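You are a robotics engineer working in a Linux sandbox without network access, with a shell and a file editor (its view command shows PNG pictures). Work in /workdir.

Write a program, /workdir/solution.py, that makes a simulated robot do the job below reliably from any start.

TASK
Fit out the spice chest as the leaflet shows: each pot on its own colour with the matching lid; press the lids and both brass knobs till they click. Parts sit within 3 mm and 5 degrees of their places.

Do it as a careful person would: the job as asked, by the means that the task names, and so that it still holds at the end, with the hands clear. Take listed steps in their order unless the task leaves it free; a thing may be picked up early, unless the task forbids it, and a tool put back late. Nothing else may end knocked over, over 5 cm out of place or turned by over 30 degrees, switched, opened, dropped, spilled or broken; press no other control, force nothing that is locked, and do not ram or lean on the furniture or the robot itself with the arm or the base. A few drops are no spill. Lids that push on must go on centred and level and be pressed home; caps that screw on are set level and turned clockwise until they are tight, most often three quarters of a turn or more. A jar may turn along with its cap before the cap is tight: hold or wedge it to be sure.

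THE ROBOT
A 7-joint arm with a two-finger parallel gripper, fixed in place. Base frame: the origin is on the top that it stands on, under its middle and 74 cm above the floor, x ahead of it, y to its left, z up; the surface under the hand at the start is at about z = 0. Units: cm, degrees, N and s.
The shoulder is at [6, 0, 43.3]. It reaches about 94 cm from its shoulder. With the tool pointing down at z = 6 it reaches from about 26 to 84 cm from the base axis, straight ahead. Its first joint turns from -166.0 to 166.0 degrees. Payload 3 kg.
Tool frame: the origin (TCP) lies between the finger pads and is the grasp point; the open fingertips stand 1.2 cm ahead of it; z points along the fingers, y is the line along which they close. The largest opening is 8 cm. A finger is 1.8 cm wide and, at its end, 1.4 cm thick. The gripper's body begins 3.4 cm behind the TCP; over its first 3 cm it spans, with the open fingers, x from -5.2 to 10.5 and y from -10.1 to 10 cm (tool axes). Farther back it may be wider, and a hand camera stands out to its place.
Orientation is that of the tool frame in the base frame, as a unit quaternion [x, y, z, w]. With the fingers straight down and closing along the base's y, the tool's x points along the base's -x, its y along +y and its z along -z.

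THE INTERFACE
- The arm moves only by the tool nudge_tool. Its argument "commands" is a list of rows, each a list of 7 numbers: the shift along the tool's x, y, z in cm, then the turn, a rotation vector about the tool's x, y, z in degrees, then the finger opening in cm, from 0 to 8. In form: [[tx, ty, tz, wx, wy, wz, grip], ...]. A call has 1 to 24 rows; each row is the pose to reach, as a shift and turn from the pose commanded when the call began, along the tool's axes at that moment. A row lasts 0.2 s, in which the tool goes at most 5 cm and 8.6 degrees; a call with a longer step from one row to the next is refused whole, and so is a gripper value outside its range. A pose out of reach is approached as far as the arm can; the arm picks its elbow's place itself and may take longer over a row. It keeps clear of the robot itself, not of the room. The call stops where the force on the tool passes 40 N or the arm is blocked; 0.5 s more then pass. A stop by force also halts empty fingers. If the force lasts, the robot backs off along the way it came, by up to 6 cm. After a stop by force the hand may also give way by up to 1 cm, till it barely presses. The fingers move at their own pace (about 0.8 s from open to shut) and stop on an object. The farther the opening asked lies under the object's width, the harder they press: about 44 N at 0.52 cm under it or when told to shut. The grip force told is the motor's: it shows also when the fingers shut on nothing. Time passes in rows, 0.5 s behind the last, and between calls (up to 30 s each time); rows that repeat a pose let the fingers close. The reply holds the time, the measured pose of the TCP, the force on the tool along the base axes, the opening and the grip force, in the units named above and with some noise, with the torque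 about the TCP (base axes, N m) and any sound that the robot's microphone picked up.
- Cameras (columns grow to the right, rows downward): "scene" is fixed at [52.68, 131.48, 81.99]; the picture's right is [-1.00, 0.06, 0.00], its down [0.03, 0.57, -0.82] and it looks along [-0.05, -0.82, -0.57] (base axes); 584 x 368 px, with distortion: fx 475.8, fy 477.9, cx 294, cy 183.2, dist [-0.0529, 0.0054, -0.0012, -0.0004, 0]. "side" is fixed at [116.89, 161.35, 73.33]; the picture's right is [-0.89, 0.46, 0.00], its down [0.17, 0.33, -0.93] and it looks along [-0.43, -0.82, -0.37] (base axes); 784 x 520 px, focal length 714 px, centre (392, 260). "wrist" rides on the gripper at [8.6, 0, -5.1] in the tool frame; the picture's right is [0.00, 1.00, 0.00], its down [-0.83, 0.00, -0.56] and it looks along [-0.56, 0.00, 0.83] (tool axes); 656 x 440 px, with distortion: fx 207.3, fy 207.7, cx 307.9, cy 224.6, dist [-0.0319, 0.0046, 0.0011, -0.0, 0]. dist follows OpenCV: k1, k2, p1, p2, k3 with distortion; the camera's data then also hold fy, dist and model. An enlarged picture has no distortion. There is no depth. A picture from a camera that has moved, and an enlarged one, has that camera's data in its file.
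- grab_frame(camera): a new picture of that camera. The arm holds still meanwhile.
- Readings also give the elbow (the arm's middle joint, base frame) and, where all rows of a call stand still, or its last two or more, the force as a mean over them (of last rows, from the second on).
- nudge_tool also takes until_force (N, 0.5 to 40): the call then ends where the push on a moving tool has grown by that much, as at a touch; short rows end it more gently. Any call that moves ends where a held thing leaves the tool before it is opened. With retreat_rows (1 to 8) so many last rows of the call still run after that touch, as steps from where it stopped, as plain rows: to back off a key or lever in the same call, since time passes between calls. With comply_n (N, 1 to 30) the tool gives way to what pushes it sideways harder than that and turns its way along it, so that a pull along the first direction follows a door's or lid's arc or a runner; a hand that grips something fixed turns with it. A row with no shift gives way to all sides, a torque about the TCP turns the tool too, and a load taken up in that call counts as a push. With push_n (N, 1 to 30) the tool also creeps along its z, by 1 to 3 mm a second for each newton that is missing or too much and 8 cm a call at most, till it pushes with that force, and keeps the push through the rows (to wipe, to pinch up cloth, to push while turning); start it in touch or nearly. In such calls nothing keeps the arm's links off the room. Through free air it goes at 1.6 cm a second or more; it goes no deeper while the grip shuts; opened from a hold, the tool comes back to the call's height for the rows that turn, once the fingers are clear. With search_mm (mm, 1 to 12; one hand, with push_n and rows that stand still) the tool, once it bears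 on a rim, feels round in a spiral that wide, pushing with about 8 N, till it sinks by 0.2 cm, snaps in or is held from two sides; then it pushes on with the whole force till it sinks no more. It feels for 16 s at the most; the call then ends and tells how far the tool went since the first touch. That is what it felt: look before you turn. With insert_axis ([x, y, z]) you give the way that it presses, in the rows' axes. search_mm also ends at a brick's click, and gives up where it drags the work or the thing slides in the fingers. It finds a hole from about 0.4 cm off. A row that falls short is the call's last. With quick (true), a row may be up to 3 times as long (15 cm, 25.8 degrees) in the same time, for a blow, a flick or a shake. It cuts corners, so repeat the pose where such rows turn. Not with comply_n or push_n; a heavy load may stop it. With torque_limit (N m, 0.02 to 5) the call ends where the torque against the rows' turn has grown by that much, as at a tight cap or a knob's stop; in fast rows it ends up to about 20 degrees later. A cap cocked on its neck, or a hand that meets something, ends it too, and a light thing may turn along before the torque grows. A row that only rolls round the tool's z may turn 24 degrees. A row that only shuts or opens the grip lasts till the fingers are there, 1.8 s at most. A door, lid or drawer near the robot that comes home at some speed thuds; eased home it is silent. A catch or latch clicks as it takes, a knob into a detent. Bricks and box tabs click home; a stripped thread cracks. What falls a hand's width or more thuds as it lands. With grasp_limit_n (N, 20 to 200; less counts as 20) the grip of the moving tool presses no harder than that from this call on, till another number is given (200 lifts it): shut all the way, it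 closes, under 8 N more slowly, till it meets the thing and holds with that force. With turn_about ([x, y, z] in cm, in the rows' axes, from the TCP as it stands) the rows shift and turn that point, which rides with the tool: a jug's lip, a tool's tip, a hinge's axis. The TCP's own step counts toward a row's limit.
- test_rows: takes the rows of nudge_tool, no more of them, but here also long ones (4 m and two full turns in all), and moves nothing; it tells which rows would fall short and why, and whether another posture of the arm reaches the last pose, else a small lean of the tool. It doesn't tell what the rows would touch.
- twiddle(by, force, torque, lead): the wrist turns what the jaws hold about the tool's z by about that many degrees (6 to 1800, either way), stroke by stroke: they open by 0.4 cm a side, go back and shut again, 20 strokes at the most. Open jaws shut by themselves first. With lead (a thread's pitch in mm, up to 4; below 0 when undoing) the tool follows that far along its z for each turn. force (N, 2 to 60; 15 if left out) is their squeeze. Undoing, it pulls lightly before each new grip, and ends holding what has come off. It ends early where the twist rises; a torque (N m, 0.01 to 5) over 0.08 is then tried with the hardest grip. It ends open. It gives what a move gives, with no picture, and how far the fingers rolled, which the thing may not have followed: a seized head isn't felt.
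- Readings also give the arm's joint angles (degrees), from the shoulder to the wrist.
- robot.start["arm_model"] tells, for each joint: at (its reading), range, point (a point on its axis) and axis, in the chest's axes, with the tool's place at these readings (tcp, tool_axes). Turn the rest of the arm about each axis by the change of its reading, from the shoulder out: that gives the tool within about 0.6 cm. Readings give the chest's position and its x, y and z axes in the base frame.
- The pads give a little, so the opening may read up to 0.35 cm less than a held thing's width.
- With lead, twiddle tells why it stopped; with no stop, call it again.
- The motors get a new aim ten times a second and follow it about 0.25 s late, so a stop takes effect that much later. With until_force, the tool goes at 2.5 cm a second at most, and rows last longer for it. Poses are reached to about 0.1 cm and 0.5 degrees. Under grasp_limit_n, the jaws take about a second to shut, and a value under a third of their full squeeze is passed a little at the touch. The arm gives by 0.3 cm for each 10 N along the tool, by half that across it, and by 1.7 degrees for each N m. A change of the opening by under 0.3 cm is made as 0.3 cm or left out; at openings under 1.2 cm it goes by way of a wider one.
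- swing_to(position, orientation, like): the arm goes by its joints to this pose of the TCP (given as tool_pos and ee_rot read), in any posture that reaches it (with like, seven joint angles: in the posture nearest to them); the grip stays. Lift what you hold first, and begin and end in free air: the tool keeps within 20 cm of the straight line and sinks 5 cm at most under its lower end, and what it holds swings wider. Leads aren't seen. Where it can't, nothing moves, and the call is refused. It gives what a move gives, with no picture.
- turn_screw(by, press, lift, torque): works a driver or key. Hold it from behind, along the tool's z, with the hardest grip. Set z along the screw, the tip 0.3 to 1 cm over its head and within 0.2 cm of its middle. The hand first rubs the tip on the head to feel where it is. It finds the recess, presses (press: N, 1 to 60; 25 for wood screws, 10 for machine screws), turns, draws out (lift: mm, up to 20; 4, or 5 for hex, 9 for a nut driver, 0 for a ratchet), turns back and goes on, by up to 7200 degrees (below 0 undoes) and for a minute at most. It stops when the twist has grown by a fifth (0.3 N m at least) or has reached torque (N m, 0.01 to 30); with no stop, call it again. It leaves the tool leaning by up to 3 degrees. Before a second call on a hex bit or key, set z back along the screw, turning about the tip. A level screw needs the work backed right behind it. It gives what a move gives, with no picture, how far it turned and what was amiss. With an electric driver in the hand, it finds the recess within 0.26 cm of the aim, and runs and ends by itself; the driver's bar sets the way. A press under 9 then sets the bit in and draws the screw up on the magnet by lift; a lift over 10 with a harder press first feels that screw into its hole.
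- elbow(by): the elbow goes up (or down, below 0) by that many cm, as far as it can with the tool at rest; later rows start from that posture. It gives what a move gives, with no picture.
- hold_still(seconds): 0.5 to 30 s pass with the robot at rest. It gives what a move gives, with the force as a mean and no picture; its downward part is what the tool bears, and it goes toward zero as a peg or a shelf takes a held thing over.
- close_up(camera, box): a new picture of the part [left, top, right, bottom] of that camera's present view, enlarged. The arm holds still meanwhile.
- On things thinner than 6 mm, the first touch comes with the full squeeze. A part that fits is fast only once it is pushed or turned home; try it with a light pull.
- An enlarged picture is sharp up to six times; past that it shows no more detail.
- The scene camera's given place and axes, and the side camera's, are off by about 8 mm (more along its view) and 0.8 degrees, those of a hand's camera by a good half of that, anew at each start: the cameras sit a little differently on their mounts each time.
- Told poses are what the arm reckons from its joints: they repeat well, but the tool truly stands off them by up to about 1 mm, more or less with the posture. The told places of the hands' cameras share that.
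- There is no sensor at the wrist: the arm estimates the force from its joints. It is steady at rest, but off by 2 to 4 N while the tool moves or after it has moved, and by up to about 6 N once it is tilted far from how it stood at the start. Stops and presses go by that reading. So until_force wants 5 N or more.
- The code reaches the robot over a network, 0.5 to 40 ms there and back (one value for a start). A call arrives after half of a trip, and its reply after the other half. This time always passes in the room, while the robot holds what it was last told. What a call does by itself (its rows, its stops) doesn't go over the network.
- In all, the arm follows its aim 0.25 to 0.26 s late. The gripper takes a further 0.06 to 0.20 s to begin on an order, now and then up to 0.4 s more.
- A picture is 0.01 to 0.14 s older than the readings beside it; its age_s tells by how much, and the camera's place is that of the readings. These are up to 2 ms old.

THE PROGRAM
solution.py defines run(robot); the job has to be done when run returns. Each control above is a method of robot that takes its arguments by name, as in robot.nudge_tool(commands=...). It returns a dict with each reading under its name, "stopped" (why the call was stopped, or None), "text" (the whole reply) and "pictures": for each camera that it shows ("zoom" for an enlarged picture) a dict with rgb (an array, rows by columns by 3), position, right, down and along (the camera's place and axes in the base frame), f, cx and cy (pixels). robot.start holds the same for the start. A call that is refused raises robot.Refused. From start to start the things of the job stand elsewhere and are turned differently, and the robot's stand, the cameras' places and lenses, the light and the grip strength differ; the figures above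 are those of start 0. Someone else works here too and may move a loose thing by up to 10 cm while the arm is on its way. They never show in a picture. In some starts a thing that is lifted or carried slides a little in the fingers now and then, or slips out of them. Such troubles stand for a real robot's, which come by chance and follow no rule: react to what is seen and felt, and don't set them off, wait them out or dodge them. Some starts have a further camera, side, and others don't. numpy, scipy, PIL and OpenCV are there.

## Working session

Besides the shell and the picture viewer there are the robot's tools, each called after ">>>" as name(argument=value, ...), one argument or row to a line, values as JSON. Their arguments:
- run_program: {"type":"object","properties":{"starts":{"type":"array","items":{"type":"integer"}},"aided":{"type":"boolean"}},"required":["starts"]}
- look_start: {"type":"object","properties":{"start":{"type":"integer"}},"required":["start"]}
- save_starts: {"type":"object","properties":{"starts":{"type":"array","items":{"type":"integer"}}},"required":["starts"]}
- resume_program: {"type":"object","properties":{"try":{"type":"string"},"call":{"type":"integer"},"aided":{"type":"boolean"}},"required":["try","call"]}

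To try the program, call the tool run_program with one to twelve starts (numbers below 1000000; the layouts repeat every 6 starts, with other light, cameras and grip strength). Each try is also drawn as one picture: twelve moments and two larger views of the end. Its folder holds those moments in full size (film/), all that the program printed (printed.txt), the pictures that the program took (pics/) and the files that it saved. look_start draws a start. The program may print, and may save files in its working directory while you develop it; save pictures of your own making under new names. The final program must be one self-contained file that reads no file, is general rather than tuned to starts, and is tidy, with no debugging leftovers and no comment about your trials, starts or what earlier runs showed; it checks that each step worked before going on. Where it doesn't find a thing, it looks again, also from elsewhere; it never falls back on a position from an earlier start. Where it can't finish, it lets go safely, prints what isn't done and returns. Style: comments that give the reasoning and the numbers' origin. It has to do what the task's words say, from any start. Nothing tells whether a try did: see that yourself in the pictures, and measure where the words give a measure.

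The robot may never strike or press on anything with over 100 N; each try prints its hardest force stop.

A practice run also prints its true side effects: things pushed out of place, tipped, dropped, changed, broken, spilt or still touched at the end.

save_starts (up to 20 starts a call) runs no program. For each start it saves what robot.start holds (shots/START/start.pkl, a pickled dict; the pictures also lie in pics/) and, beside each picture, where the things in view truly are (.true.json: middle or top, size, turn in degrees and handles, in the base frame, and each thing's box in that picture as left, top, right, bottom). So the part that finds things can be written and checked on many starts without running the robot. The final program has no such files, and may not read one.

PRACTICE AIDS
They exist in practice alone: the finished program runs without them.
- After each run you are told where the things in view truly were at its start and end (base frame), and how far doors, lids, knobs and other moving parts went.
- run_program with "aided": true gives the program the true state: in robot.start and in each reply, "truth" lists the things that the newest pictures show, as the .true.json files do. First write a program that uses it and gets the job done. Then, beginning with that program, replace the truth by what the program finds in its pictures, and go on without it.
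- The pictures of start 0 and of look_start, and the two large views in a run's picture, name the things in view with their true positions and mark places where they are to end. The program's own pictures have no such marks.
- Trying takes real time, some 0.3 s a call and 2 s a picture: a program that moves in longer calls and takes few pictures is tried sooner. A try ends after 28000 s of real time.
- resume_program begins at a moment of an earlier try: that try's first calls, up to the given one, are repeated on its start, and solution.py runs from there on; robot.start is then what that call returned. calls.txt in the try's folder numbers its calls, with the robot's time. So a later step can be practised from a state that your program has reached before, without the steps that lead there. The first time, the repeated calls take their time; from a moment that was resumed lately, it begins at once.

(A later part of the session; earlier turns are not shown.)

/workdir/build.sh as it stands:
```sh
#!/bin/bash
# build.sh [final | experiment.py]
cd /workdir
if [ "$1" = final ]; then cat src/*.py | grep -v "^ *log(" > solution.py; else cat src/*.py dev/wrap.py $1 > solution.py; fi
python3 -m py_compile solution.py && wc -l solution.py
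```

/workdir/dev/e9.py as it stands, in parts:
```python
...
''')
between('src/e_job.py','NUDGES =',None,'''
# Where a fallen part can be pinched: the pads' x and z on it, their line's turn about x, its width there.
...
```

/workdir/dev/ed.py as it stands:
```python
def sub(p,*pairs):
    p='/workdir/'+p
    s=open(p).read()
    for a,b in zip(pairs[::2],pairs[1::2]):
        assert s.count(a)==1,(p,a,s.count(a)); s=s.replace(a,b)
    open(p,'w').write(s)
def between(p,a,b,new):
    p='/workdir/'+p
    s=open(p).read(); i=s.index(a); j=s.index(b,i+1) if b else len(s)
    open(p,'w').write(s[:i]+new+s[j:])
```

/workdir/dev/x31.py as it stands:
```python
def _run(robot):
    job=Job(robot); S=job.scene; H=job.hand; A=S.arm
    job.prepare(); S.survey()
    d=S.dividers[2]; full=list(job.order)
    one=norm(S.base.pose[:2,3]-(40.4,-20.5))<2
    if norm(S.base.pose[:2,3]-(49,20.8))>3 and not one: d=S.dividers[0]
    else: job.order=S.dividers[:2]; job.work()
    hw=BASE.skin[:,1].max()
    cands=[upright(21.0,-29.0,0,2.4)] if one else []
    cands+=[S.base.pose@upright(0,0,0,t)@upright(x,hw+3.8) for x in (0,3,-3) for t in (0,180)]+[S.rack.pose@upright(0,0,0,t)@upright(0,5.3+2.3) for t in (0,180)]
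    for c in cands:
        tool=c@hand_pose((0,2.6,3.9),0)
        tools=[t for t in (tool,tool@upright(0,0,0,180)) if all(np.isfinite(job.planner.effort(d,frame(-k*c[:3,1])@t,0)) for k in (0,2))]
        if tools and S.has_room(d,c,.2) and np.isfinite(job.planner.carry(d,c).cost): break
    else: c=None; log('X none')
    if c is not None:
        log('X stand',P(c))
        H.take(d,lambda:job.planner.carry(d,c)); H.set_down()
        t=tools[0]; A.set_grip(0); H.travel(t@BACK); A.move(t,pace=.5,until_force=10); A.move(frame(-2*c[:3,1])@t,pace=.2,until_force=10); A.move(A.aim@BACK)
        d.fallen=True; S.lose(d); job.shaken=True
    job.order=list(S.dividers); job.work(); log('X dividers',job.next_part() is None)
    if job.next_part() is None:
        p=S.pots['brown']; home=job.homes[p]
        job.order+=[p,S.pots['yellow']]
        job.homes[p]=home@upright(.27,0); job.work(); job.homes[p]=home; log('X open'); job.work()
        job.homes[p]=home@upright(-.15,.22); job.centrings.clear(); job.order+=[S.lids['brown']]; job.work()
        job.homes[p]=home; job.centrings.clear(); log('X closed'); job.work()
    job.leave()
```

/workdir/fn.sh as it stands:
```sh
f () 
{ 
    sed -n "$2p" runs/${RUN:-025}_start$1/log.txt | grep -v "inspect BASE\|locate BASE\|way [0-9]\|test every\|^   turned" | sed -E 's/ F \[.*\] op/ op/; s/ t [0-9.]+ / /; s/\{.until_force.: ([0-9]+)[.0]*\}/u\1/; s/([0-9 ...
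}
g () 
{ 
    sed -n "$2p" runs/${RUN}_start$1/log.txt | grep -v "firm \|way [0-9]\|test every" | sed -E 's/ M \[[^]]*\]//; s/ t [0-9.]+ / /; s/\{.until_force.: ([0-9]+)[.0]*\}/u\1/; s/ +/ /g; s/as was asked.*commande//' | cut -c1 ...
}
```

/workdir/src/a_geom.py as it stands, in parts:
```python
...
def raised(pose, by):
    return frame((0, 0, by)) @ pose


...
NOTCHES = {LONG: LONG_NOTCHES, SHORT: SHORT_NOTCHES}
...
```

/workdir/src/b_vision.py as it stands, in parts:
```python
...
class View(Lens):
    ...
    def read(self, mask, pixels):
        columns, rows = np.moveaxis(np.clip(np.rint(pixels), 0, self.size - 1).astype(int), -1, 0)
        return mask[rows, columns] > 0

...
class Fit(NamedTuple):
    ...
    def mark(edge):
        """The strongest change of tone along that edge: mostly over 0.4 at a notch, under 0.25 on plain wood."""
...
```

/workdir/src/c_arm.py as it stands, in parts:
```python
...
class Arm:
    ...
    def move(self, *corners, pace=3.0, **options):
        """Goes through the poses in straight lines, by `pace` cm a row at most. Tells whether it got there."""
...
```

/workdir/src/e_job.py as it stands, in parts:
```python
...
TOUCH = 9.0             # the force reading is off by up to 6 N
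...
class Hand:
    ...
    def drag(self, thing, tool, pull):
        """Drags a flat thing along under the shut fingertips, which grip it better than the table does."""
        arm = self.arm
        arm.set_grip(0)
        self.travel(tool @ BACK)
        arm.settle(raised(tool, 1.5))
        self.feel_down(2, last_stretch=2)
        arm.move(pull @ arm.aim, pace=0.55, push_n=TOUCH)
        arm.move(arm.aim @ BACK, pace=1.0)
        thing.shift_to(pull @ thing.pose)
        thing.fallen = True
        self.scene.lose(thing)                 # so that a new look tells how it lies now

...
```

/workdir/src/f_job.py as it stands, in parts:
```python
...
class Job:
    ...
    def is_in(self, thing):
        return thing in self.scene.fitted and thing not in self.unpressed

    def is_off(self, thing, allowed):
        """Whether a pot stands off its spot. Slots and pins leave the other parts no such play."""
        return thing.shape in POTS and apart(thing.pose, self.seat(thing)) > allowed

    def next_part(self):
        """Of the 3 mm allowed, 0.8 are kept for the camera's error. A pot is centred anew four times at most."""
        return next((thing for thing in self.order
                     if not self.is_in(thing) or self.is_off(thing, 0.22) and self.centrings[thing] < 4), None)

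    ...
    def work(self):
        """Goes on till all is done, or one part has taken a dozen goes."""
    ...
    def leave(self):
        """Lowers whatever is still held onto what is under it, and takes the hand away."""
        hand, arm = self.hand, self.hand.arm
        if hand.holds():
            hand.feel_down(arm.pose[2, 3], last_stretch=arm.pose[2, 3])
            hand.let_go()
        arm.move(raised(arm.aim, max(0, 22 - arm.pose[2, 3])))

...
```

>>> run_program(
  starts=[1,0,3,4,2,5],
  aided=true,
)

```text
start 1: the program ran to its end; ended at 467 s after 318 calls; force stops 0; side effects: none; picture: runs/050_start1/film.png
truly, at the start (base frame, cm): teak chest base middle [40.4, -20.5, 3.0], turned -179.0 degrees; long divider middle [21.1, -41.3, 2.1], turned -178.0 degrees; short divider middle [20.7, -33.3, 2.1], turned -178.0 degrees; short divider middle [20.9, -37.3, 2.1], turned -178.0 degrees; brown spice pot middle [78.9, -31.6, 2.5], turned -164.0 degrees; red spice pot middle [69.9, -31.3, 2.5], turned -166.0 degrees; yellow spice pot middle [56.0, -3.0, 2.5], turned -161.0 degrees; green spice pot middle [60.8, -16.1, 2.5], turned 178.0 degrees; black spice pot middle [68.7, -9.9, 2.5], turned -179.0 degrees; chest cover middle [50.7, -38.2, 3.9], turned 180.0 degrees; white spice pot middle [79.6, -15.2, 2.5], turned 153.0 degrees; red pot lid middle [17.1, -6.3, 1.1], turned -171.0 degrees; brown pot lid middle [28.5, -5.9, 1.1], turned 174.0 degrees; white pot lid middle [10.6, -27.4, 1.1], turned -167.0 degrees; green pot lid middle [17.7, -14.6, 1.1], turned -143.0 degrees; black pot lid middle [20.8, -23.9, 1.1], turned -174.0 degrees
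truly, at the end (base frame, cm): teak chest base middle [40.4, -20.5, 3.0], turned -179.0 degrees; long divider middle [40.5, -20.5, 3.6], turned 1.0 degrees; short divider middle [37.2, -20.6, 3.6], turned 91.0 degrees; short divider middle [21.1, -30.2, 0.3], turned -177.0 degrees; brown spice pot middle [78.9, -31.6, 2.5], turned -164.0 degrees; red spice pot middle [69.9, -31.3, 2.5], turned -166.0 degrees; yellow spice pot middle [56.0, -3.0, 2.5], turned -161.0 degrees; green spice pot middle [60.8, -16.1, 2.5], turned 178.0 degrees; black spice pot middle [68.7, -9.9, 2.5], turned -179.0 degrees; chest cover middle [50.7, -38.2, 3.9], turned 180.0 degrees; white spice pot middle [79.6, -15.2, 2.5], turned 153.0 degrees; red pot lid middle [17.1, -6.3, 1.1], turned -171.0 degrees; brown pot lid middle [28.5, -5.9, 1.1], turned 174.0 degrees; white pot lid middle [10.6, -27.4, 1.1], turned -167.0 degrees; green pot lid middle [17.7, -14.6, 1.1], turned -143.0 degrees; black pot lid middle [20.8, -23.9, 1.1], turned -174.0 degrees
second short divider: there is no room for the hand

start 0: the program ran to its end; ended at 949 s after 637 calls; force stops 0; side effects: none; picture: runs/050_start0/film.png
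truly, at the start (base frame, cm): teak chest base middle [50.6, 21.3, 3.0], turned -138.0 degrees; long divider middle [49.4, -14.1, 2.1], turned -144.0 degrees; short divider middle [44.7, -7.6, 2.1], turned -144.0 degrees; short divider middle [47.0, -10.8, 2.1], turned -144.0 degrees; brown spice pot middle [83.3, 31.0, 2.5], turned -164.0 degrees; red spice pot middle [76.9, 23.7, 2.5], turned -171.0 degrees; yellow spice pot middle [59.3, 40.9, 2.5], turned -132.0 degrees; green spice pot middle [68.7, 30.7, 2.5], turned -132.0 degrees; black spice pot middle [67.2, 43.1, 2.5], turned -133.0 degrees; chest cover middle [63.6, 7.5, 3.9], turned -134.0 degrees; white spice pot middle [57.6, 54.1, 2.5], turned -165.0 degrees; red pot lid middle [21.1, 0.2, 1.1], turned -111.0 degrees; brown pot lid middle [29.5, 23.9, 1.1], turned -163.0 degrees; white pot lid middle [30.0, -2.4, 1.1], turned -136.0 degrees; green pot lid middle [26.7, 6.8, 1.1], turned -140.0 degrees; black pot lid middle [37.3, 5.7, 1.1], turned -169.0 degrees
truly, at the end (base frame, cm): teak chest base middle [50.6, 21.3, 3.0], turned -138.0 degrees; long divider middle [50.5, 21.3, 3.6], turned 42.0 degrees; short divider middle [52.9, 23.5, 3.6], turned -48.0 degrees; short divider middle [48.1, 19.1, 3.6], turned -48.0 degrees; brown spice pot middle [47.9, 14.5, 4.5], turned 32.0 degrees; red spice pot middle [76.9, 23.7, 2.5], turned -171.0 degrees; yellow spice pot middle [52.8, 18.9, 4.5], turned -165.0 degrees; green spice pot middle [68.7, 30.7, 2.5], turned -132.0 degrees; black spice pot middle [67.2, 43.1, 2.5], turned -133.0 degrees; chest cover middle [67.8, 8.7, 3.9], turned -135.0 degrees; white spice pot middle [57.6, 54.1, 2.5], turned -165.0 degrees; red pot lid middle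 [21.1, 0.2, 1.1], turned -111.0 degrees; brown pot lid middle [47.9, 14.5, 7.5], turned -166.0 degrees; white pot lid middle [30.0, -2.4, 1.1], turned -136.0 degrees; green pot lid middle [26.7, 6.8, 1.1], turned -140.0 degrees; black pot lid middle [37.3, 5.7, 1.1], turned -169.0 degrees
long divider: it slipped out of the fingers
long divider: it has slid in the fingers
second short divider: there is no room for the hand

start 3: the program ran to its end; ended at 524 s after 346 calls; force stops 0; side effects: none; picture: runs/050_start3/film.png
truly, at the start (base frame, cm): teak chest base middle [48.1, 20.8, 3.0], turned -139.0 degrees; long divider middle [41.9, -13.7, 2.1], turned -136.0 degrees; short divider middle [36.3, -7.9, 2.1], turned -136.0 degrees; short divider middle [39.1, -10.8, 2.1], turned -136.0 degrees; brown spice pot middle [82.6, 31.8, 2.5], turned -140.0 degrees; red spice pot middle [70.9, 38.0, 2.5], turned -140.0 degrees; yellow spice pot middle [47.2, 38.0, 2.5], turned -134.0 degrees; green spice pot middle [61.4, 37.5, 2.5], turned -125.0 degrees; black spice pot middle [56.8, 49.2, 2.5], turned -113.0 degrees; chest cover middle [65.3, 7.7, 3.9], turned -133.0 degrees; white spice pot middle [72.2, 54.4, 2.5], turned -159.0 degrees; red pot lid middle [20.4, -1.9, 1.1], turned -111.0 degrees; brown pot lid middle [30.8, 11.2, 1.1], turned -125.0 degrees; white pot lid middle [33.6, 0.0, 1.1], turned -136.0 degrees; green pot lid middle [27.2, 21.6, 1.1], turned -156.0 degrees; black pot lid middle [38.7, 4.4, 1.1], turned -135.0 degrees
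truly, at the end (base frame, cm): teak chest base middle [48.1, 20.8, 3.0], turned -139.0 degrees; long divider middle [48.1, 20.8, 3.6], turned -139.0 degrees; short divider middle [41.9, 28.0, 0.3], turned -138.0 degrees; short divider middle [45.7, 18.7, 3.6], turned -49.0 degrees; brown spice pot middle [82.6, 31.8, 2.5], turned -140.0 degrees; red spice pot middle [70.9, 38.0, 2.5], turned -140.0 degrees; yellow spice pot middle [47.2, 38.0, 2.5], turned -134.0 degrees; green spice pot middle [61.4, 37.5, 2.5], turned -125.0 degrees; black spice pot middle [56.8, 49.2, 2.5], turned -113.0 degrees; chest cover middle [65.3, 7.7, 3.9], turned -133.0 degrees; white spice pot middle [72.2, 54.4, 2.5], turned -159.0 degrees; red pot lid middle [20.4, -1.9, 1.1], turned -111.0 degrees; brown pot lid middle [30.8, 11.2, 1.1], turned -125.0 degrees; white pot lid middle [33.6, 0.0, 1.1], turned -136.0 degrees; green pot lid middle [27.2, 21.6, 1.1], turned -156.0 degrees; black pot lid middle [38.7, 4.4, 1.1], turned -135.0 degrees
second short divider: there is no room for the hand

start 4: the program ran to its end; ended at 502 s after 331 calls; force stops 0; side effects: none; picture: runs/050_start4/film.png
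truly, at the start (base frame, cm): teak chest base middle [48.8, 20.3, 3.0], turned -135.0 degrees; long divider middle [42.1, -13.3, 2.1], turned -145.0 degrees; short divider middle [37.5, -6.7, 2.1], turned -145.0 degrees; short divider middle [39.8, -10.0, 2.1], turned -145.0 degrees; brown spice pot middle [77.8, 45.1, 2.5], turned -119.0 degrees; red spice pot middle [73.4, 36.3, 2.5], turned -104.0 degrees; yellow spice pot middle [53.1, 41.7, 2.5], turned -144.0 degrees; green spice pot middle [59.4, 38.0, 2.5], turned -135.0 degrees; black spice pot middle [67.0, 41.4, 2.5], turned -138.0 degrees; chest cover middle [63.3, 10.5, 3.9], turned -139.0 degrees; white spice pot middle [64.1, 50.7, 2.5], turned -133.0 degrees; red pot lid middle [18.6, 14.1, 1.1], turned -167.0 degrees; brown pot lid middle [35.6, 26.8, 1.1], turned -168.0 degrees; white pot lid middle [32.6, 0.2, 1.1], turned -130.0 degrees; green pot lid middle [24.9, 3.2, 1.1], turned -113.0 degrees; black pot lid middle [39.3, 4.2, 1.1], turned -132.0 degrees
truly, at the end (base frame, cm): teak chest base middle [48.8, 20.3, 3.0], turned -135.0 degrees; long divider middle [48.8, 20.3, 3.6], turned -135.0 degrees; short divider middle [44.5, 28.8, 0.3], turned -135.0 degrees; short divider middle [46.5, 18.0, 3.6], turned -45.0 degrees; brown spice pot middle [77.8, 45.1, 2.5], turned -119.0 degrees; red spice pot middle [73.4, 36.3, 2.5], turned -104.0 degrees; yellow spice pot middle [53.1, 41.7, 2.5], turned -144.0 degrees; green spice pot middle [59.4, 38.0, 2.5], turned -135.0 degrees; black spice pot middle [67.0, 41.4, 2.5], turned -138.0 degrees; chest cover middle [63.3, 10.5, 3.9], turned -139.0 degrees; white spice pot middle [64.1, 50.7, 2.5], turned -133.0 degrees; red pot lid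 middle [18.6, 14.1, 1.1], turned -167.0 degrees; brown pot lid middle [35.6, 26.8, 1.1], turned -168.0 degrees; white pot lid middle [32.6, 0.2, 1.1], turned -130.0 degrees; green pot lid middle [24.9, 3.2, 1.1], turned -113.0 degrees; black pot lid middle [39.3, 4.2, 1.1], turned -132.0 degrees
second short divider: there is no room for the hand

start 2: the program ran to its end; ended at 836 s after 536 calls; force stops 4, the hardest at 50 N; side effects: none; picture: runs/050_start2/film.png
truly, at the start (base frame, cm): teak chest base middle [49.7, 20.6, 3.0], turned -141.0 degrees; long divider middle [42.4, -12.4, 2.1], turned -148.0 degrees; short divider middle [38.2, -5.6, 2.1], turned -148.0 degrees; short divider middle [40.3, -9.0, 2.1], turned -148.0 degrees; brown spice pot middle [79.6, 41.7, 2.5], turned -165.0 degrees; red spice pot middle [76.7, 25.5, 2.5], turned -120.0 degrees; yellow spice pot middle [60.1, 39.8, 2.5], turned -133.0 degrees; green spice pot middle [64.1, 33.3, 2.5], turned -148.0 degrees; black spice pot middle [53.0, 47.9, 2.5], turned -105.0 degrees; chest cover middle [64.9, 7.9, 3.9], turned -137.0 degrees; white spice pot middle [61.2, 54.8, 2.5], turned -130.0 degrees; red pot lid middle [19.4, 0.3, 1.1], turned -148.0 degrees; brown pot lid middle [31.9, 26.0, 1.1], turned -164.0 degrees; white pot lid middle [33.4, -0.2, 1.1], turned -124.0 degrees; green pot lid middle [20.1, 11.2, 1.1], turned -170.0 degrees; black pot lid middle [36.9, 6.3, 1.1], turned -131.0 degrees
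truly, at the end (base frame, cm): teak chest base middle [49.7, 20.6, 3.0], turned -141.0 degrees; long divider middle [49.7, 20.6, 3.6], turned -141.0 degrees; short divider middle [52.3, 22.7, 3.6], turned -51.0 degrees; short divider middle [47.2, 18.5, 3.6], turned -51.0 degrees; brown spice pot middle [46.6, 14.0, 4.5], turned 10.0 degrees; red spice pot middle [76.7, 25.5, 2.5], turned -120.0 degrees; yellow spice pot middle [51.8, 18.1, 4.5], turned 176.0 degrees; green spice pot middle [64.1, 33.3, 2.5], turned -148.0 degrees; black spice pot middle [53.0, 47.9, 2.5], turned -105.0 degrees; chest cover middle [64.9, 7.9, 3.9], turned -137.0 degrees; white spice pot middle [61.2, 54.8, 2.5], turned -130.0 degrees; red pot lid middle [19.4, 0.3, 1.1], turned -148.0 degrees; brown pot lid middle [46.6, 14.0, 7.5], turned 145.0 degrees; white pot lid middle [33.4, -0.2, 1.1], turned -124.0 degrees; green pot lid middle [20.1, 11.2, 1.1], turned -170.0 degrees; black pot lid middle [36.9, 6.3, 1.1], turned -131.0 degrees
second short divider: there is no room for the hand

start 5: the program ran to its end; ended at 1016 s after 636 calls; force stops 0; side effects: none; picture: runs/050_start5/film.png
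truly, at the start (base frame, cm): teak chest base middle [50.2, -18.6, 3.0], turned 172.0 degrees; long divider middle [21.8, -40.3, 2.1], turned -176.0 degrees; short divider middle [21.2, -32.4, 2.1], turned -176.0 degrees; short divider middle [21.5, -36.3, 2.1], turned -176.0 degrees; brown spice pot middle [82.3, -26.1, 2.5], turned 176.0 degrees; red spice pot middle [76.1, -35.4, 2.5], turned -160.0 degrees; yellow spice pot middle [69.5, -8.9, 2.5], turned -171.0 degrees; green spice pot middle [72.5, -24.1, 2.5], turned 179.0 degrees; black spice pot middle [78.5, -11.7, 2.5], turned -160.0 degrees; chest cover middle [54.4, -38.8, 3.9], turned 171.0 degrees; white spice pot middle [86.9, -5.5, 2.5], turned -176.0 degrees; red pot lid middle [23.1, -7.7, 1.1], turned -169.0 degrees; brown pot lid middle [38.4, -3.2, 1.1], turned -143.0 degrees; white pot lid middle [22.6, -25.3, 1.1], turned -164.0 degrees; green pot lid middle [22.9, -15.9, 1.1], turned 164.0 degrees; black pot lid middle [29.8, -22.9, 1.1], turned 180.0 degrees
truly, at the end (base frame, cm): teak chest base middle [50.2, -18.6, 3.0], turned 172.0 degrees; long divider middle [50.2, -18.6, 3.6], turned -8.0 degrees; short divider middle [47.0, -18.2, 3.6], turned -98.0 degrees; short divider middle [53.4, -19.1, 3.6], turned -98.0 degrees; brown spice pot middle [43.2, -20.9, 4.5], turned 19.0 degrees; red spice pot middle [76.1, -35.4, 2.5], turned -160.0 degrees; yellow spice pot middle [49.8, -21.9, 4.5], turned 152.0 degrees; green spice pot middle [72.5, -24.1, 2.5], turned 179.0 degrees; black spice pot middle [78.5, -11.8, 2.5], turned -160.0 degrees; chest cover middle [54.4, -38.8, 3.9], turned 171.0 degrees; white spice pot middle [86.9, -5.5, 2.5], turned -176.0 degrees; red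 pot lid middle [23.1, -7.7, 1.1], turned -169.0 degrees; brown pot lid middle [43.2, -20.9, 7.5], turned -174.0 degrees; white pot lid middle [22.6, -25.3, 1.1], turned -164.0 degrees; green pot lid middle [22.9, -15.9, 1.1], turned 164.0 degrees; black pot lid middle [29.8, -22.9, 1.1], turned 180.0 degrees
long divider: the fingers can't get round it
long divider: things aren't as they were last seen
brown lid: things aren't as they were last seen
```

```bash
cd /workdir && cp final_v40.py solution.py && for s in 1 0 3 4 2 5; do echo == $s; grep -n "^X \|DRAG\|CRAMPED\|^OFF\|^CENTRED" runs/050_start$s/log.txt | awk '!/CRAMPED/ || c++<2' | head -16 | cut -c1-120; done
```

```text
== 1
132:X stand (21.00 -29.00 0.00 y2.40 t0.0)
190:CRAMPED second short divider
219:CRAMPED second short divider
511:X dividers False
== 0
369:X stand (42.84 29.54 -0.00 y42.15 t0.0)
444:CRAMPED second short divider
473:CRAMPED second short divider
474:DRAG (44.1 28.4 0.3 h42 e-0 t90) (44.08 28.37 1.70 y132.1 l-0.0) [-3.   5.2]
632:X dividers True
709:X open
710:OFF brown pot [ 0.27 -0.01  0.    0.    0.   -0.  ]
728:CENTRED brown pot [-0.02 -0.1   0.   -0.   -0.   -0.02]
729:OFF brown pot [ 0.13 -0.32  0.   -0.   -0.   -0.02]
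747:CENTRED brown pot [ 0.05  0.02  0.01 -0.    0.   -0.  ]
787:X closed
788:OFF brown pot [-0.04  0.29  0.   -0.   -0.   -0.  ]
806:CENTRED brown pot [-0.   -0.02 -0.02 -0.    0.   -0.05]
== 3
148:X stand (40.67 29.17 -0.03 y41.43 t0.0)
208:CRAMPED second short divider
237:CRAMPED second short divider
543:X dividers False
== 4
148:X stand (43.09 30.30 -0.00 y44.82 t0.0)
208:CRAMPED second short divider
237:CRAMPED second short divider
529:X dividers False
== 2
163:X stand (42.64 29.24 -0.01 y39.15 t0.0)
241:CRAMPED second short divider
271:CRAMPED second short divider
272:DRAG (43.7 28.0 0.2 h39 e-0 t90) (43.69 28.03 1.70 y129.4 l-0.0) [0. 7.]
304:DRAG (43.7 29.1 0.2 h39 e-0 t90) (43.65 29.14 1.70 y129.2 l-0.0) [0. 6.]
336:DRAG (43.5 30.0 0.2 h39 e-0 t90) (43.54 29.97 1.70 y129.1 l-0.0) [0. 6.]
368:DRAG (43.4 30.8 0.2 h39 e-0 t90) (43.38 30.84 1.70 y129.0 l-0.0) [0. 5.]
400:DRAG (43.4 31.4 0.2 h39 e-0 t90) (43.38 31.36 1.70 y128.9 l-0.0) [0. 4.]
541:X dividers True
628:X open
629:OFF brown pot [ 0.34 -0.    0.   -0.   -0.   -0.  ]
647:CENTRED brown pot [-0.05 -0.03  0.    0.   -0.    0.  ]
648:OFF brown pot [ 0.1  -0.25  0.    0.   -0.    0.  ]
666:CENTRED brown pot [ 0.   -0.06  0.02  0.   -0.    0.  ]
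706:X closed
== 5
62:X stand (51.65 -7.53 0.00 y-7.12 t0.0)
122:CRAMPED long divider
123:DRAG (51.3 -9.2 0.2 h173 e-0 t90) (51.34 -9.23 1.70 y-96.5 l-0.0) [2.83 2.83]
635:X dividers True
712:X open
713:OFF brown pot [ 0.26  0.02  0.   -0.   -0.   -0.01]
731:CENTRED brown pot [ 0.07  0.05  0.04 -0.   -0.    0.02]
732:OFF brown pot [ 0.22 -0.17  0.04 -0.   -0.    0.02]
750:CENTRED brown pot [-0.07 -0.02 -0.   -0.   -0.    0.03]
822:X closed
823:OFF brown pot [-0.27  0.26  0.   -0.    0.   -0.01]
841:CENTRED brown pot [ 0.1  -0.02 -0.03  0.   -0.    0.04]
```

```bash
cd /workdir && export RUN=050; . ./fn.sh; g 2 272,284 170; echo; g 2 400,412 170; echo; g 0 474,486 170; echo; g 5 123,135 170
```

```text
DRAG (43.7 28.0 0.2 h39 e-0 t90) (43.69 28.03 1.70 y129.4 l-0.0) [0. 7.]
 #226 nudge 1 (38.20 34.13 30.97 y46.7 l25.4) F [0.6, -0.5, 0.3] op 0.0 29.5 
 #227 swing 0 (43.68 28.05 8.73 y129.4 l-0.0) F [0.0, 1.3, -0.3] op 0.0 29.3 [ 36 32 0 139 -1 10 -92] 
 #228 nudge 10 u15 (43.73 28.08 3.69 y129.3 l-0.0) F [-0.4, -0.7, 0.5] op 0.0 29.5 
 #229 nudge 7 u15 (43.64 28.04 3.23 y129.3 l-0.0) F [-0.4, -0.7, 1.8] op 0.0 29.2 
 #230 nudge 24 u9 (43.67 28.08 1.72 y129.3 l0.0) F [-2.2, -1.3, 4.3] op 0.0 29.5 
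 #231 nudge 5 u9 (43.69 28.10 1.72 y129.3 l-0.0) F [-4.2, -1.2, 11.9] op 0.0 29.8 
 #232 nudge 13 {'push_n': 9.0} (43.63 34.04 1.21 y129.3 l-0.0) F [-0.9, 1.0, 2.1] op 0.0 0.1 row 13: the force on the tool passed its lim 
 #233 nudge 8 (43.70 33.97 8.19 y129.3 l-0.0) F [0.3, 0.2, -2.5] op 0.0 0.0 
 #234 nudge 8 (43.69 33.94 31.03 y129.3 l-0.0) F [0.4, 0.3, 0.6] op 0.0 0.0 
 #235 swing 0 (42.74 -9.52 31.06 y-14.7 l29.7) F [-0.2, 0.3, 0.7] op 0.0 0.0 [ 8 -1 -23 136 0 74 0] 

DRAG (43.4 31.4 0.2 h39 e-0 t90) (43.38 31.36 1.70 y128.9 l-0.0) [0. 4.]
 #306 nudge 1 (46.55 27.18 30.97 y33.9 l24.3) F [0.1, -1.5, 0.2] op 0.0 0.0 
 #307 swing 0 (43.40 31.38 8.71 y129.2 l0.0) F [-0.4, -0.7, 1.3] op 0.0 0.0 [ 40 33 0 135 -1 12 -89] 
 #308 nudge 11 u15 (43.41 31.40 3.72 y129.0 l-0.0) F [-0.2, -1.3, 0.3] op 0.0 0.0 
 #309 nudge 7 u15 (43.39 31.38 3.24 y129.0 l-0.0) F [0.2, -0.7, 0.5] op 0.0 0.0 
 #310 nudge 24 u9 (43.40 31.36 1.69 y129.0 l-0.0) F [-2.4, -0.6, 5.9] op 0.01 0.5 
 #311 nudge 5 u9 (43.41 31.37 1.69 y129.0 l-0.0) F [-1.8, 0.0, 0.2] op 0.0 0.1 row 5: touch d pos 
 #312 nudge 8 {'push_n': 9.0} (43.35 35.36 1.39 y129.0 l0.0) F [-0.8, -0.1, 0.9] op 0.0 0.0 
 #313 nudge 8 (43.36 35.38 8.46 y129.0 l-0.0) F [-0.2, -0.9, -1.5] op 0.0 0.0 
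 #314 nudge 8 (43.42 35.38 30.81 y129.0 l-0.0) F [0.4, -0.3, 0.2] op 0.0 0.1 
 #315 swing 0 (42.81 -9.49 30.97 y-14.4 l30.0) F [0.9, 1.9, 2.7] op 0.0 0.0 [ 9 -1 -23 136 0 74 0] 

DRAG (44.1 28.4 0.3 h42 e-0 t90) (44.08 28.37 1.70 y132.1 l-0.0) [-3. 5.2]
 #383 nudge 1 (38.48 34.47 30.97 y46.7 l25.1) F [0.6, 1.5, 0.6] op 0.0 32.8 
 #384 swing 0 (44.06 28.36 8.66 y132.1 l0.0) F [0.7, 0.9, -0.2] op 0.0 32.6 [ 36 32 0 138 -1 10 -94] 
 #385 nudge 11 u15 (44.13 28.38 3.72 y132.0 l-0.0) F [0.4, -0.1, 0.1] op 0.0 32.7 
 #386 nudge 6 u15 (44.09 28.35 3.18 y132.0 l-0.0) F [0.8, 0.4, 0.8] op 0.0 32.7 
 #387 nudge 24 u9 (44.13 28.38 1.77 y132.0 l-0.0) F [-1.6, -1.3, 6.5] op 0.0 32.6 
 #388 nudge 5 u9 (44.13 28.38 1.77 y132.0 l-0.0) F [-0.4, 0.0, 1.4] op 0.0 32.6 row 5: touch d pos 
 #389 nudge 11 {'push_n': 9.0} (41.15 33.56 1.74 y132.0 l0.1) F [1.2, -5.0, 9.2] op 0.0 32.9 
 #390 nudge 7 (41.11 33.58 8.54 y132.0 l0.0) F [0.9, 0.5, -1.0] op 0.0 31.9 
 #391 nudge 8 (40.97 33.49 30.79 y132.1 l-0.0) F [0.0, 0.2, 0.3] op 0.0 32.1 
 #392 swing 0 (46.51 -10.74 30.98 y-14.9 l28.0) F [1.3, 0.3, -0.6] op 0.0 32.7 [ -6 4 -9 130 1 74 0] 

DRAG (51.3 -9.2 0.2 h173 e-0 t90) (51.34 -9.23 1.70 y-96.5 l-0.0) [2.83 2.83]
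 #111 nudge 1 (50.05 -13.92 31.04 y-17.5 l25.6) F [-2.5, 1.4, -0.7] op 0.0 24.3 
 #112 swing 0 (51.36 -9.26 8.70 y-96.8 l-0.1) F [-1.3, 1.0, 1.6] op 0.0 24.6 [-10 31 -1 140 2 9 84] 
 #113 nudge 11 u15 (51.34 -9.20 3.72 y-96.6 l-0.1) F [-1.9, 2.3, 1.0] op 0.0 24.4 
 #114 nudge 6 u15 (51.36 -9.19 3.23 y-96.6 l-0.1) F [-0.8, 1.7, 1.1] op 0.0 24.5 
 #115 nudge 24 u9 (51.36 -9.23 1.78 y-96.6 l-0.0) F [-3.6, 1.9, 6.3] op 0.0 24.4 
 #116 nudge 5 u9 (51.37 -9.23 1.79 y-96.6 l-0.0) F [-1.3, 0.7, 1.1] op 0.0 24.7 row 5: touch d pos 
 #117 nudge 8 {'push_n': 9.0} (54.16 -6.48 1.77 y-96.8 l-0.2) F [-5.1, -2.8, 8.6] op 0.0 24.5 
 #118 nudge 8 (54.13 -6.40 8.51 y-96.6 l-0.1) F [-2.0, 0.1, -0.5] op 0.0 24.3 
 #119 nudge 8 (54.04 -6.40 30.73 y-96.6 l-0.2) F [-2.3, 0.2, 1.2] op 0.0 25.1 
 #120 swing 0 (21.61 -36.45 30.99 y-66.6 l29.0) F [-1.2, 2.4, 0.8] op 0.0 24.3 [-65 1 -2 134 0 74 0] 
```

```bash
cd /workdir && grep -n "push_n" runs/050_start2/log.txt | cut -c1-14; n=$(grep "push_n" runs/050_start2/log.txt | head -1 | awk '{print $1}'); grep -A14 "^$n " runs/050_start2/texts.txt | cut -c1-400 | head -18; grep -n "^PLAN\|TROUBLE\|FALLEN" runs/050_start5/log.txt | sed -n 3,40p | cut -c1-150
```

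```text
280:  #232 nud
312:  #252 nud
344:  #272 nud
376:  #292 nud
408:  #312 nud
#232 time_s: 320.8
tool_pos: [43.63, 34.04, 1.21]
ee_rot: [0.904, -0.428, -0.001, 0.002]
force: [-0.9, 1.0, 2.1]
moment: [-0.1, -0.13, 0.22]
opening: 0.0
gripper_force: 0.1
joint angles: [41.7, 46.8, 0.2, 125.4, -1.2, 8.0, -86.3]
elbow: [27.38, 19.11, 58.91]
joints allow a turn about the tool's z of: [250.0, -170.0]
chest position: [0.02, -0.01, 43.28]
chest axes: [[1.0, 0.0, 0.0], [0.0, 1.0, 0.0], [0.0, 0.0, 1.0]]
stops so far: 1, the hardest at 50 N
stopped in row 13: the force on the tool passed its limit at 50 N (the readings are from after the stop); the commanded pose is now the measured one
#233 time_s: 322.9
121:FALLEN (51.3 -9.2 0.2 h173 e-0 t90) s0.92 v1.00
149:FALLEN (53.7 -7.1 0.3 h173 e0 t90) s0.94 v1.00
153:FALLEN (53.7 -7.1 0.2 h173 e0 t90) s0.86 v1.00
154:PLAN long divider (53.91 -5.53 0.25 y113.14 t90.0) 77.7 (47.21 -4.55 9.85 y90.00 t90.0) (48.61 -2.95 19.00 y0.0 l60.0) (62.81 -8.17 1.65 y173.4 l-
162:PLAN long divider (54.01 -5.56 0.25 y-104.36 t90.0) 72.4 (47.21 -4.55 9.85 y90.00 t90.0) (48.58 -2.95 18.97 y0.0 l66.0) (62.88 -8.22 1.62 y173.3 l
186:PLAN long divider (47.35 -4.58 9.85 y90.14 t90.0) 6.2 (20.21 -53.18 0.00 y-60.00 t0.0) (20.14 -53.05 2.56 y-60.0 l-30.0) (47.34 -2.02 10.00 y90.1 
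194:PLAN long divider (47.45 -1.33 9.85 y-89.2 l-90.0) 5.1 (20.21 -53.18 0.00 y-60.00 t0.0) (20.14 -53.05 2.56 y-60.0 l-30.0) (47.48 -3.88 10.00 y-89.
203:PLAN long divider (47.27 -4.54 9.85 y91.00 t90.0) 6.3 (20.21 -53.18 0.00 y-60.00 t0.0) (20.14 -53.05 2.56 y-60.0 l-30.0) (47.22 -1.98 10.00 y91.0 
214:PLAN long divider (47.95 -4.69 9.82 y91.1 l-90.0) 6.3 (20.21 -53.18 0.00 y-60.00 t0.0) (20.14 -53.05 2.56 y-60.0 l-30.0) (47.91 -2.13 9.97 y91.1 l
221:TROUBLE long divider the fingers can't get round it (47.77 3.96 13.49 y91.0 l59.9) 1.76
230:PLAN long divider (47.47 -4.49 9.85 y89.93 t90.0) 6.0 (20.21 -53.19 0.00 y-60.00 t0.0) (20.15 -53.08 2.57 y-60.0 l-24.0) (47.47 -1.92 9.97 y89.9 l
237:PLAN long divider (47.46 -1.32 9.85 y-90.16 t90.0) 5.2 (20.21 -53.19 0.00 y-60.00 t0.0) (20.13 -53.06 2.56 y-60.0 l-30.0) (47.45 -3.88 10.00 y-90.
245:PLAN long divider (47.24 -4.54 9.85 y91.10 t90.0) 6.3 (20.21 -53.19 0.00 y-60.00 t0.0) (20.13 -53.06 2.56 y-60.0 l-30.0) (47.19 -1.98 10.00 y91.1 
253:TROUBLE long divider things aren't as they were last seen (47.07 4.04 13.48 y91.0 l60.3) 1.76
277:FALLEN (47.4 -3.0 9.9 h124 e-90 t90) s0.83 v1.00
281:FALLEN (47.3 -2.9 9.8 h147 e-90 t90) s0.79 v1.00
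282:PLAN long divider (47.28 -4.51 9.85 y89.55 t90.0) 5.9 (20.23 -53.19 0.00 y-60.00 t0.0) (20.17 -53.08 2.57 y-60.0 l-24.0) (47.30 -1.94 9.97 y89.6 l
288:PLAN long divider (47.46 -1.25 9.85 y-89.62 t90.0) 5.1 (20.23 -53.19 0.00 y-60.00 t0.0) (20.16 -53.06 2.56 y-60.0 l-30.0) (47.48 -3.81 10.00 y-89.
297:PLAN long divider (47.25 -4.55 9.85 y90.93 t90.0) 6.1 (20.23 -53.19 0.00 y-60.00 t0.0) (20.17 -53.08 2.57 y-60.0 l-24.0) (47.21 -1.98 9.97 y90.9 l
304:TROUBLE long divider things aren't as they were last seen (47.10 4.37 12.82 y90.7 l66.1) 1.76
328:FALLEN (47.3 -3.0 9.9 h126 e-90 t90) s0.85 v1.00
332:FALLEN (47.3 -2.9 9.8 h146 e-90 t90) s0.81 v1.00
333:PLAN long divider (47.26 -4.54 9.85 y89.49 t90.0) 5.9 (20.22 -53.19 0.00 y-60.00 t0.0) (20.16 -53.09 2.57 y-60.0 l-24.0) (47.28 -1.96 9.97 y89.5 l
339:PLAN long divider (47.46 -1.24 9.85 y-89.64 t90.0) 5.1 (20.22 -53.19 0.00 y-60.00 t0.0) (20.14 -53.06 2.56 y-60.0 l-30.0) (47.47 -3.80 10.00 y-89.
347:PLAN long divider (47.24 -4.51 9.85 y91.14 t90.0) 6.3 (20.22 -53.19 0.00 y-60.00 t0.0) (20.14 -53.06 2.56 y-60.0 l-30.0) (47.19 -1.96 10.00 y91.1 
355:TROUBLE long divider things aren't as they were last seen (47.02 4.10 13.49 y91.1 l60.4) 1.76
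379:FALLEN (47.4 -3.0 9.9 h121 e-90 t90) s0.81 v1.00
383:FALLEN (47.3 -3.1 9.8 h-43 e-90 t90) s0.85 v1.00
384:PLAN long divider (47.30 -4.66 9.85 y89.2 l-90.0) 5.9 (20.22 -53.20 0.00 y-60.00 t0.0) (20.16 -53.10 2.57 y-60.0 l-24.0) (47.34 -2.09 9.97 y89.2 l
391:PLAN long divider (47.45 -1.26 9.85 y-90.09 t90.0) 5.2 (20.22 -53.20 0.00 y-60.00 t0.0) (20.14 -53.07 2.56 y-60.0 l-30.0) (47.45 -3.82 10.00 y-90.
398:TROUBLE long divider things aren't as they were last seen (47.48 -9.86 13.45 y-90.0 l60.2) 1.76
422:FALLEN (47.4 -3.0 9.8 h120 e-90 t90) s0.83 v1.00
426:FALLEN (47.3 -2.9 9.9 h151 e-90 t90) s0.83 v1.00
427:PLAN long divider (47.26 -4.53 9.85 y89.59 t90.0) 5.9 (20.18 -53.21 0.00 y-60.00 t0.0) (20.12 -53.10 2.57 y-60.0 l-24.0) (47.28 -1.95 9.97 y89.6 l
433:PLAN long divider (47.43 -1.20 9.85 y-89.55 t90.0) 5.1 (20.18 -53.21 0.00 y-60.00 t0.0) (20.10 -53.08 2.56 y-60.0 l-30.0) (47.45 -3.76 10.00 y-89.
441:PLAN long divider (47.25 -4.56 9.85 y91.02 t90.0) 6.3 (20.18 -53.21 0.00 y-60.00 t0.0) (20.10 -53.08 2.56 y-60.0 l-30.0) (47.21 -2.00 10.00 y91.0 
471:PLAN long divider (20.42 -53.74 0.00 y-59.56 t0.0) 0.4 (50.18 -18.57 2.00 y-7.10 t0.0) (49.35 -18.46 5.00 y-7.1 l0.0) (20.00 -53.02 3.00 y-59.6 l-
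526:PLAN first short divider (21.73 -36.15 0.50 y4.98 t0.0) 1.1 (53.45 -19.00 2.03 y82.94 t0.0) (53.75 -16.60 5.03 y82.9 l-0.0) (24.14 -35.94 3.50 y5.
```

```bash
cd /workdir && sed -n '175,304p' runs/050_start5/log.txt | grep "same v\|^PLAN\|TROUBLE" | cut -c1-135; grep -n "def notch_lead" -A22 src/b_vision.py; grep -n "def turned_over" -A10 src/a_geom.py; grep -n "def is_near" -A6 src/*.py
```

```text
   same v80 0.95 turned 0.91 lead 0.08 free (47.3 -3.0 9.8 h99 e-90 t90) rest (47.3 -3.0 9.8 h98 e-90 t90) 0.72
PLAN long divider (47.35 -4.58 9.85 y90.14 t90.0) 6.2 (20.21 -53.18 0.00 y-60.00 t0.0) (20.14 -53.05 2.56 y-60.0 l-30.0) (47.34 -2.02 1
   same v82 0.86 turned 0.86 lead 0.03 free (47.4 -2.9 9.9 h-141 e-90 t90) rest (47.5 -2.9 9.9 h-176 e-90 t90) 0.65
   same v83 0.84 turned 0.87 lead -0.01 free (47.4 -2.9 9.9 h-138 e-90 t90) rest (47.5 -2.9 9.8 h175 e-90 t90) 0.72
PLAN long divider (47.45 -1.33 9.85 y-89.2 l-90.0) 5.1 (20.21 -53.18 0.00 y-60.00 t0.0) (20.14 -53.05 2.56 y-60.0 l-30.0) (47.48 -3.88 
   same v85 0.93 turned 0.95 lead -0.01 free (47.3 -3.0 9.9 h14 e-89 t90) rest (47.2 -2.9 9.9 h6 e-90 t90) 0.70
   same v86 0.95 turned 0.94 lead 0.04 free (47.3 -2.9 9.9 h20 e-89 t90) rest (47.2 -2.9 9.9 h7 e-90 t90) 0.67
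PLAN long divider (47.27 -4.54 9.85 y91.00 t90.0) 6.3 (20.21 -53.18 0.00 y-60.00 t0.0) (20.14 -53.05 2.56 y-60.0 l-30.0) (47.22 -1.98 1
   same v88 0.86 turned 0.88 lead 0.02 free (47.4 -2.9 9.9 h-141 e-90 t90) rest (47.5 -2.9 9.9 h-175 e-90 t90) 0.67
PLAN long divider (47.95 -4.69 9.82 y91.1 l-90.0) 6.3 (20.21 -53.18 0.00 y-60.00 t0.0) (20.14 -53.05 2.56 y-60.0 l-30.0) (47.91 -2.13 9
   same v91 0.85 turned 0.90 lead 0.00 free (47.4 -2.9 9.9 h-141 e-90 t90) rest (47.5 -2.9 9.9 h172 e-90 t90) 0.73
   same v92 0.83 turned 0.90 lead 0.01 free (47.4 -2.9 9.9 h-134 e-90 t90) rest (47.5 -2.9 9.9 h173 e-90 t90) 0.73
TROUBLE long divider the fingers can't get round it (47.77 3.96 13.49 y91.0 l59.9) 1.76
PLAN long divider (47.47 -4.49 9.85 y89.93 t90.0) 6.0 (20.21 -53.19 0.00 y-60.00 t0.0) (20.15 -53.08 2.57 y-60.0 l-24.0) (47.47 -1.92 9
   same v96 0.88 turned 0.90 lead -0.00 free (47.4 -2.9 9.9 h-137 e-90 t90) rest (47.5 -2.9 9.9 h-178 e-90 t90) 0.72
   same v97 0.91 turned 0.88 lead 0.04 free (47.4 -2.9 9.9 h-133 e-90 t90) rest (47.5 -2.9 9.8 h-177 e-90 t90) 0.71
PLAN long divider (47.46 -1.32 9.85 y-90.16 t90.0) 5.2 (20.21 -53.19 0.00 y-60.00 t0.0) (20.13 -53.06 2.56 y-60.0 l-30.0) (47.45 -3.88 
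   same v99 0.94 turned 0.97 lead -0.01 free (47.3 -2.9 9.9 h13 e-89 t90) rest (47.2 -2.9 9.9 h3 e-90 t90) 0.69
   same v100 0.97 turned 0.94 lead 0.05 free (47.3 -2.9 9.9 h22 e-89 t90) rest (47.2 -2.9 9.9 h6 e-90 t90) 0.68
PLAN long divider (47.24 -4.54 9.85 y91.10 t90.0) 6.3 (20.21 -53.19 0.00 y-60.00 t0.0) (20.13 -53.06 2.56 y-60.0 l-30.0) (47.19 -1.98 1
   same v102 0.83 turned 0.87 lead 0.01 free (47.4 -2.9 9.9 h-149 e-90 t90) rest (47.5 -2.9 9.8 h-173 e-90 t90) 0.64
TROUBLE long divider things aren't as they were last seen (47.07 4.04 13.48 y91.0 l60.3) 1.76
   same v109 0.90 turned 0.90 lead 0.01 free (47.4 -3.0 9.8 h147 e-90 t90) rest (47.4 -3.0 9.9 h124 e-90 t90) 0.83
   same v111 0.90 turned 0.89 lead 0.01 free (47.3 -2.9 9.8 h167 e-90 t90) rest (47.3 -2.9 9.8 h147 e-90 t90) 0.79
PLAN long divider (47.28 -4.51 9.85 y89.55 t90.0) 5.9 (20.23 -53.19 0.00 y-60.00 t0.0) (20.17 -53.08 2.57 y-60.0 l-24.0) (47.30 -1.94 9
   same v114 0.87 turned 0.86 lead -0.01 free (47.4 -2.9 9.9 h-137 e-90 t90) rest (47.5 -2.8 9.8 h-175 e-90 t90) 0.71
PLAN long divider (47.46 -1.25 9.85 y-89.62 t90.0) 5.1 (20.23 -53.19 0.00 y-60.00 t0.0) (20.16 -53.06 2.56 y-60.0 l-30.0) (47.48 -3.81 
   same v116 0.94 turned 0.97 lead -0.01 free (47.3 -3.0 9.9 h14 e-89 t90) rest (47.2 -2.9 9.9 h3 e-90 t90) 0.68
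   same v117 0.96 turned 0.94 lead 0.06 free (47.3 -3.0 9.9 h15 e-89 t90) rest (47.2 -3.0 9.9 h4 e-90 t90) 0.69
PLAN long divider (47.25 -4.55 9.85 y90.93 t90.0) 6.1 (20.23 -53.19 0.00 y-60.00 t0.0) (20.17 -53.08 2.57 y-60.0 l-24.0) (47.21 -1.98 9
   same v119 0.83 turned 0.86 lead 0.01 free (47.4 -2.8 9.8 h-148 e-89 t90) rest (47.5 -2.8 9.8 h-178 e-90 t90) 0.58
TROUBLE long divider things aren't as they were last seen (47.10 4.37 12.82 y90.7 l66.1) 1.76
320:def notch_lead(view, shape, pose, others):
321-    """How much plainer a divider's notches show where that pose has them than along its other edge."""
322-    def mark(edge):
323-        """The strongest change of tone along that edge: mostly over 0.4 at a notch, under 0.25 on plain wood."""
324-        marks, half = [], DIVIDER_HEIGHT / 2
325-        faces = [((0, half + edge * half), edge * UP)] + [((0.25 * s, half + edge), (0, s, 0)) for s in SIDES]
326-        for x, (place, normal) in product(notches, faces):
327-            points = apply(pose, line((x - 1.3, *place), (x + 1.3, *place), 0.1)[:, :3])
328-            sight = view.eye - points.mean(axis=0)
329-            if sight @ pose[:3, :3] @ normal > 0.35 * norm(sight) and view.shows(points, others).all():
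330-                tones = cv2.blur(np.log(view.colours(points) + 25), (1, 5))
331-                marks.append(norm(tones - np.linspace(tones[0], tones[-1], len(tones)), axis=1).max())
332-        return min(max(marks, default=0.25), 1)
333-
334-    notches, notched_edge = NOTCHES[shape]
335-    return (mark(notched_edge) - mark(-notched_edge)) / 3
336-
337-
338-def fit_resting(view, shape, pose, floor, others, reach=0.3):
339-    """The fit nearest to a pose in which the shape rests on a level floor."""
340-    middle = shape.middle(pose)
341-    lie = max((shape.lying(*angles) for angles in LIES[shape]), key=lambda lie: lie[2, :3] @ pose[2, :3])
342-    # A picture tells distance poorly, so it is shifted along the sight line.
202:    def turned_over(self, pose):
203-        return pose @ frame(self.height * UP, (180, 0, 0))
204-
205-    def spun_level(self, pose):
206-        """The same pose, with a round thing that is tipped spun till its y axis is level."""
207-        return pose @ upright(0, 0, 0, heading(-pose[2])) if not self.period and 15 < tilt_of(pose) < 165 else pose
208-
209-    def distance(self, pose, points):
210-        local = apply(inverse(pose), points)
211-        return np.min([solid.distance(local) for solid in self.solids], axis=0)
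212-
src/a_geom.py:85:def is_near(first, second):
src/a_geom.py-86-    """Whether two poses agree to 5 mm or 5 degrees, which is less than the open fingers leave free."""
src/a_geom.py-87-    return norm(offset(first, second) / (1, 1, 1, 10, 10, 10)) < 0.5
src/a_geom.py-88-
src/a_geom.py-89-
src/a_geom.py-90-def spaced(low, high, step):
src/a_geom.py-91-    return np.linspace(low, high, int(np.ceil((high - low) / step)) + 1)
```

```bash
cd /workdir && python3 - <<'EOF'
import sys; sys.path.insert(0,'dev')
from ed import *
sub('src/b_vision.py',
'''        return min(max(marks, default=0.25), 1)

    notches, notched_edge = NOTCHES[shape]
    return (mark(notched_edge) - mark(-notched_edge)) / 3
''','''        return min(max(marks, default=0), 1)

    notches, notched_edge = NOTCHES[shape]
    here, there = mark(notched_edge), mark(-notched_edge)
    # An edge out of sight counts as middling. On end, notches can look plain, so only one that shows tells anything.
    unseen = min(0.25, max(here, there)) if abs(pose[2, 0]) > 0.9 else 0.25
    return ((here or unseen) - (there or unseen)) / 3
''')
sub('src/e_job.py',
'''        """Drags a flat thing along under the shut fingertips, which grip it better than the table does."""''',
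'''        """Drags a flat thing along under the shut fingertips."""''',
'''        arm.move(pull @ arm.aim, pace=0.55, push_n=TOUCH)
''','''        # Aimed 3.5 mm deeper they press with some 12 N, and should they slide off, they stay over the table.
        pressed = raised(arm.pose, -0.35)
        arm.move(pressed, pressed, pull @ pressed, pace=0.3)
''')
s=open('dev/x31.py').read()
s=s.replace("    d=S.dividers[2]; full=list(job.order)\n","    d=S.dividers[2]; want=[]\n    job.next_part=lambda:next((t for t in want if t in job.order and (not job.is_in(t) or job.is_off(t,.22) and job.centrings[t]<4)),None)\n")
s=s.replace("job.order=S.dividers[:2]; job.work()","want[:]=S.dividers[:2]; job.work()").replace("job.order=list(S.dividers)","want[:]=S.dividers")
s=s[:s.index("    if job.next_part() is None:")]+"    job.leave()\n"
open('dev/x31.py','w').write(s)
EOF
./build.sh dev/x31.py
```

```text
2263 solution.py
```

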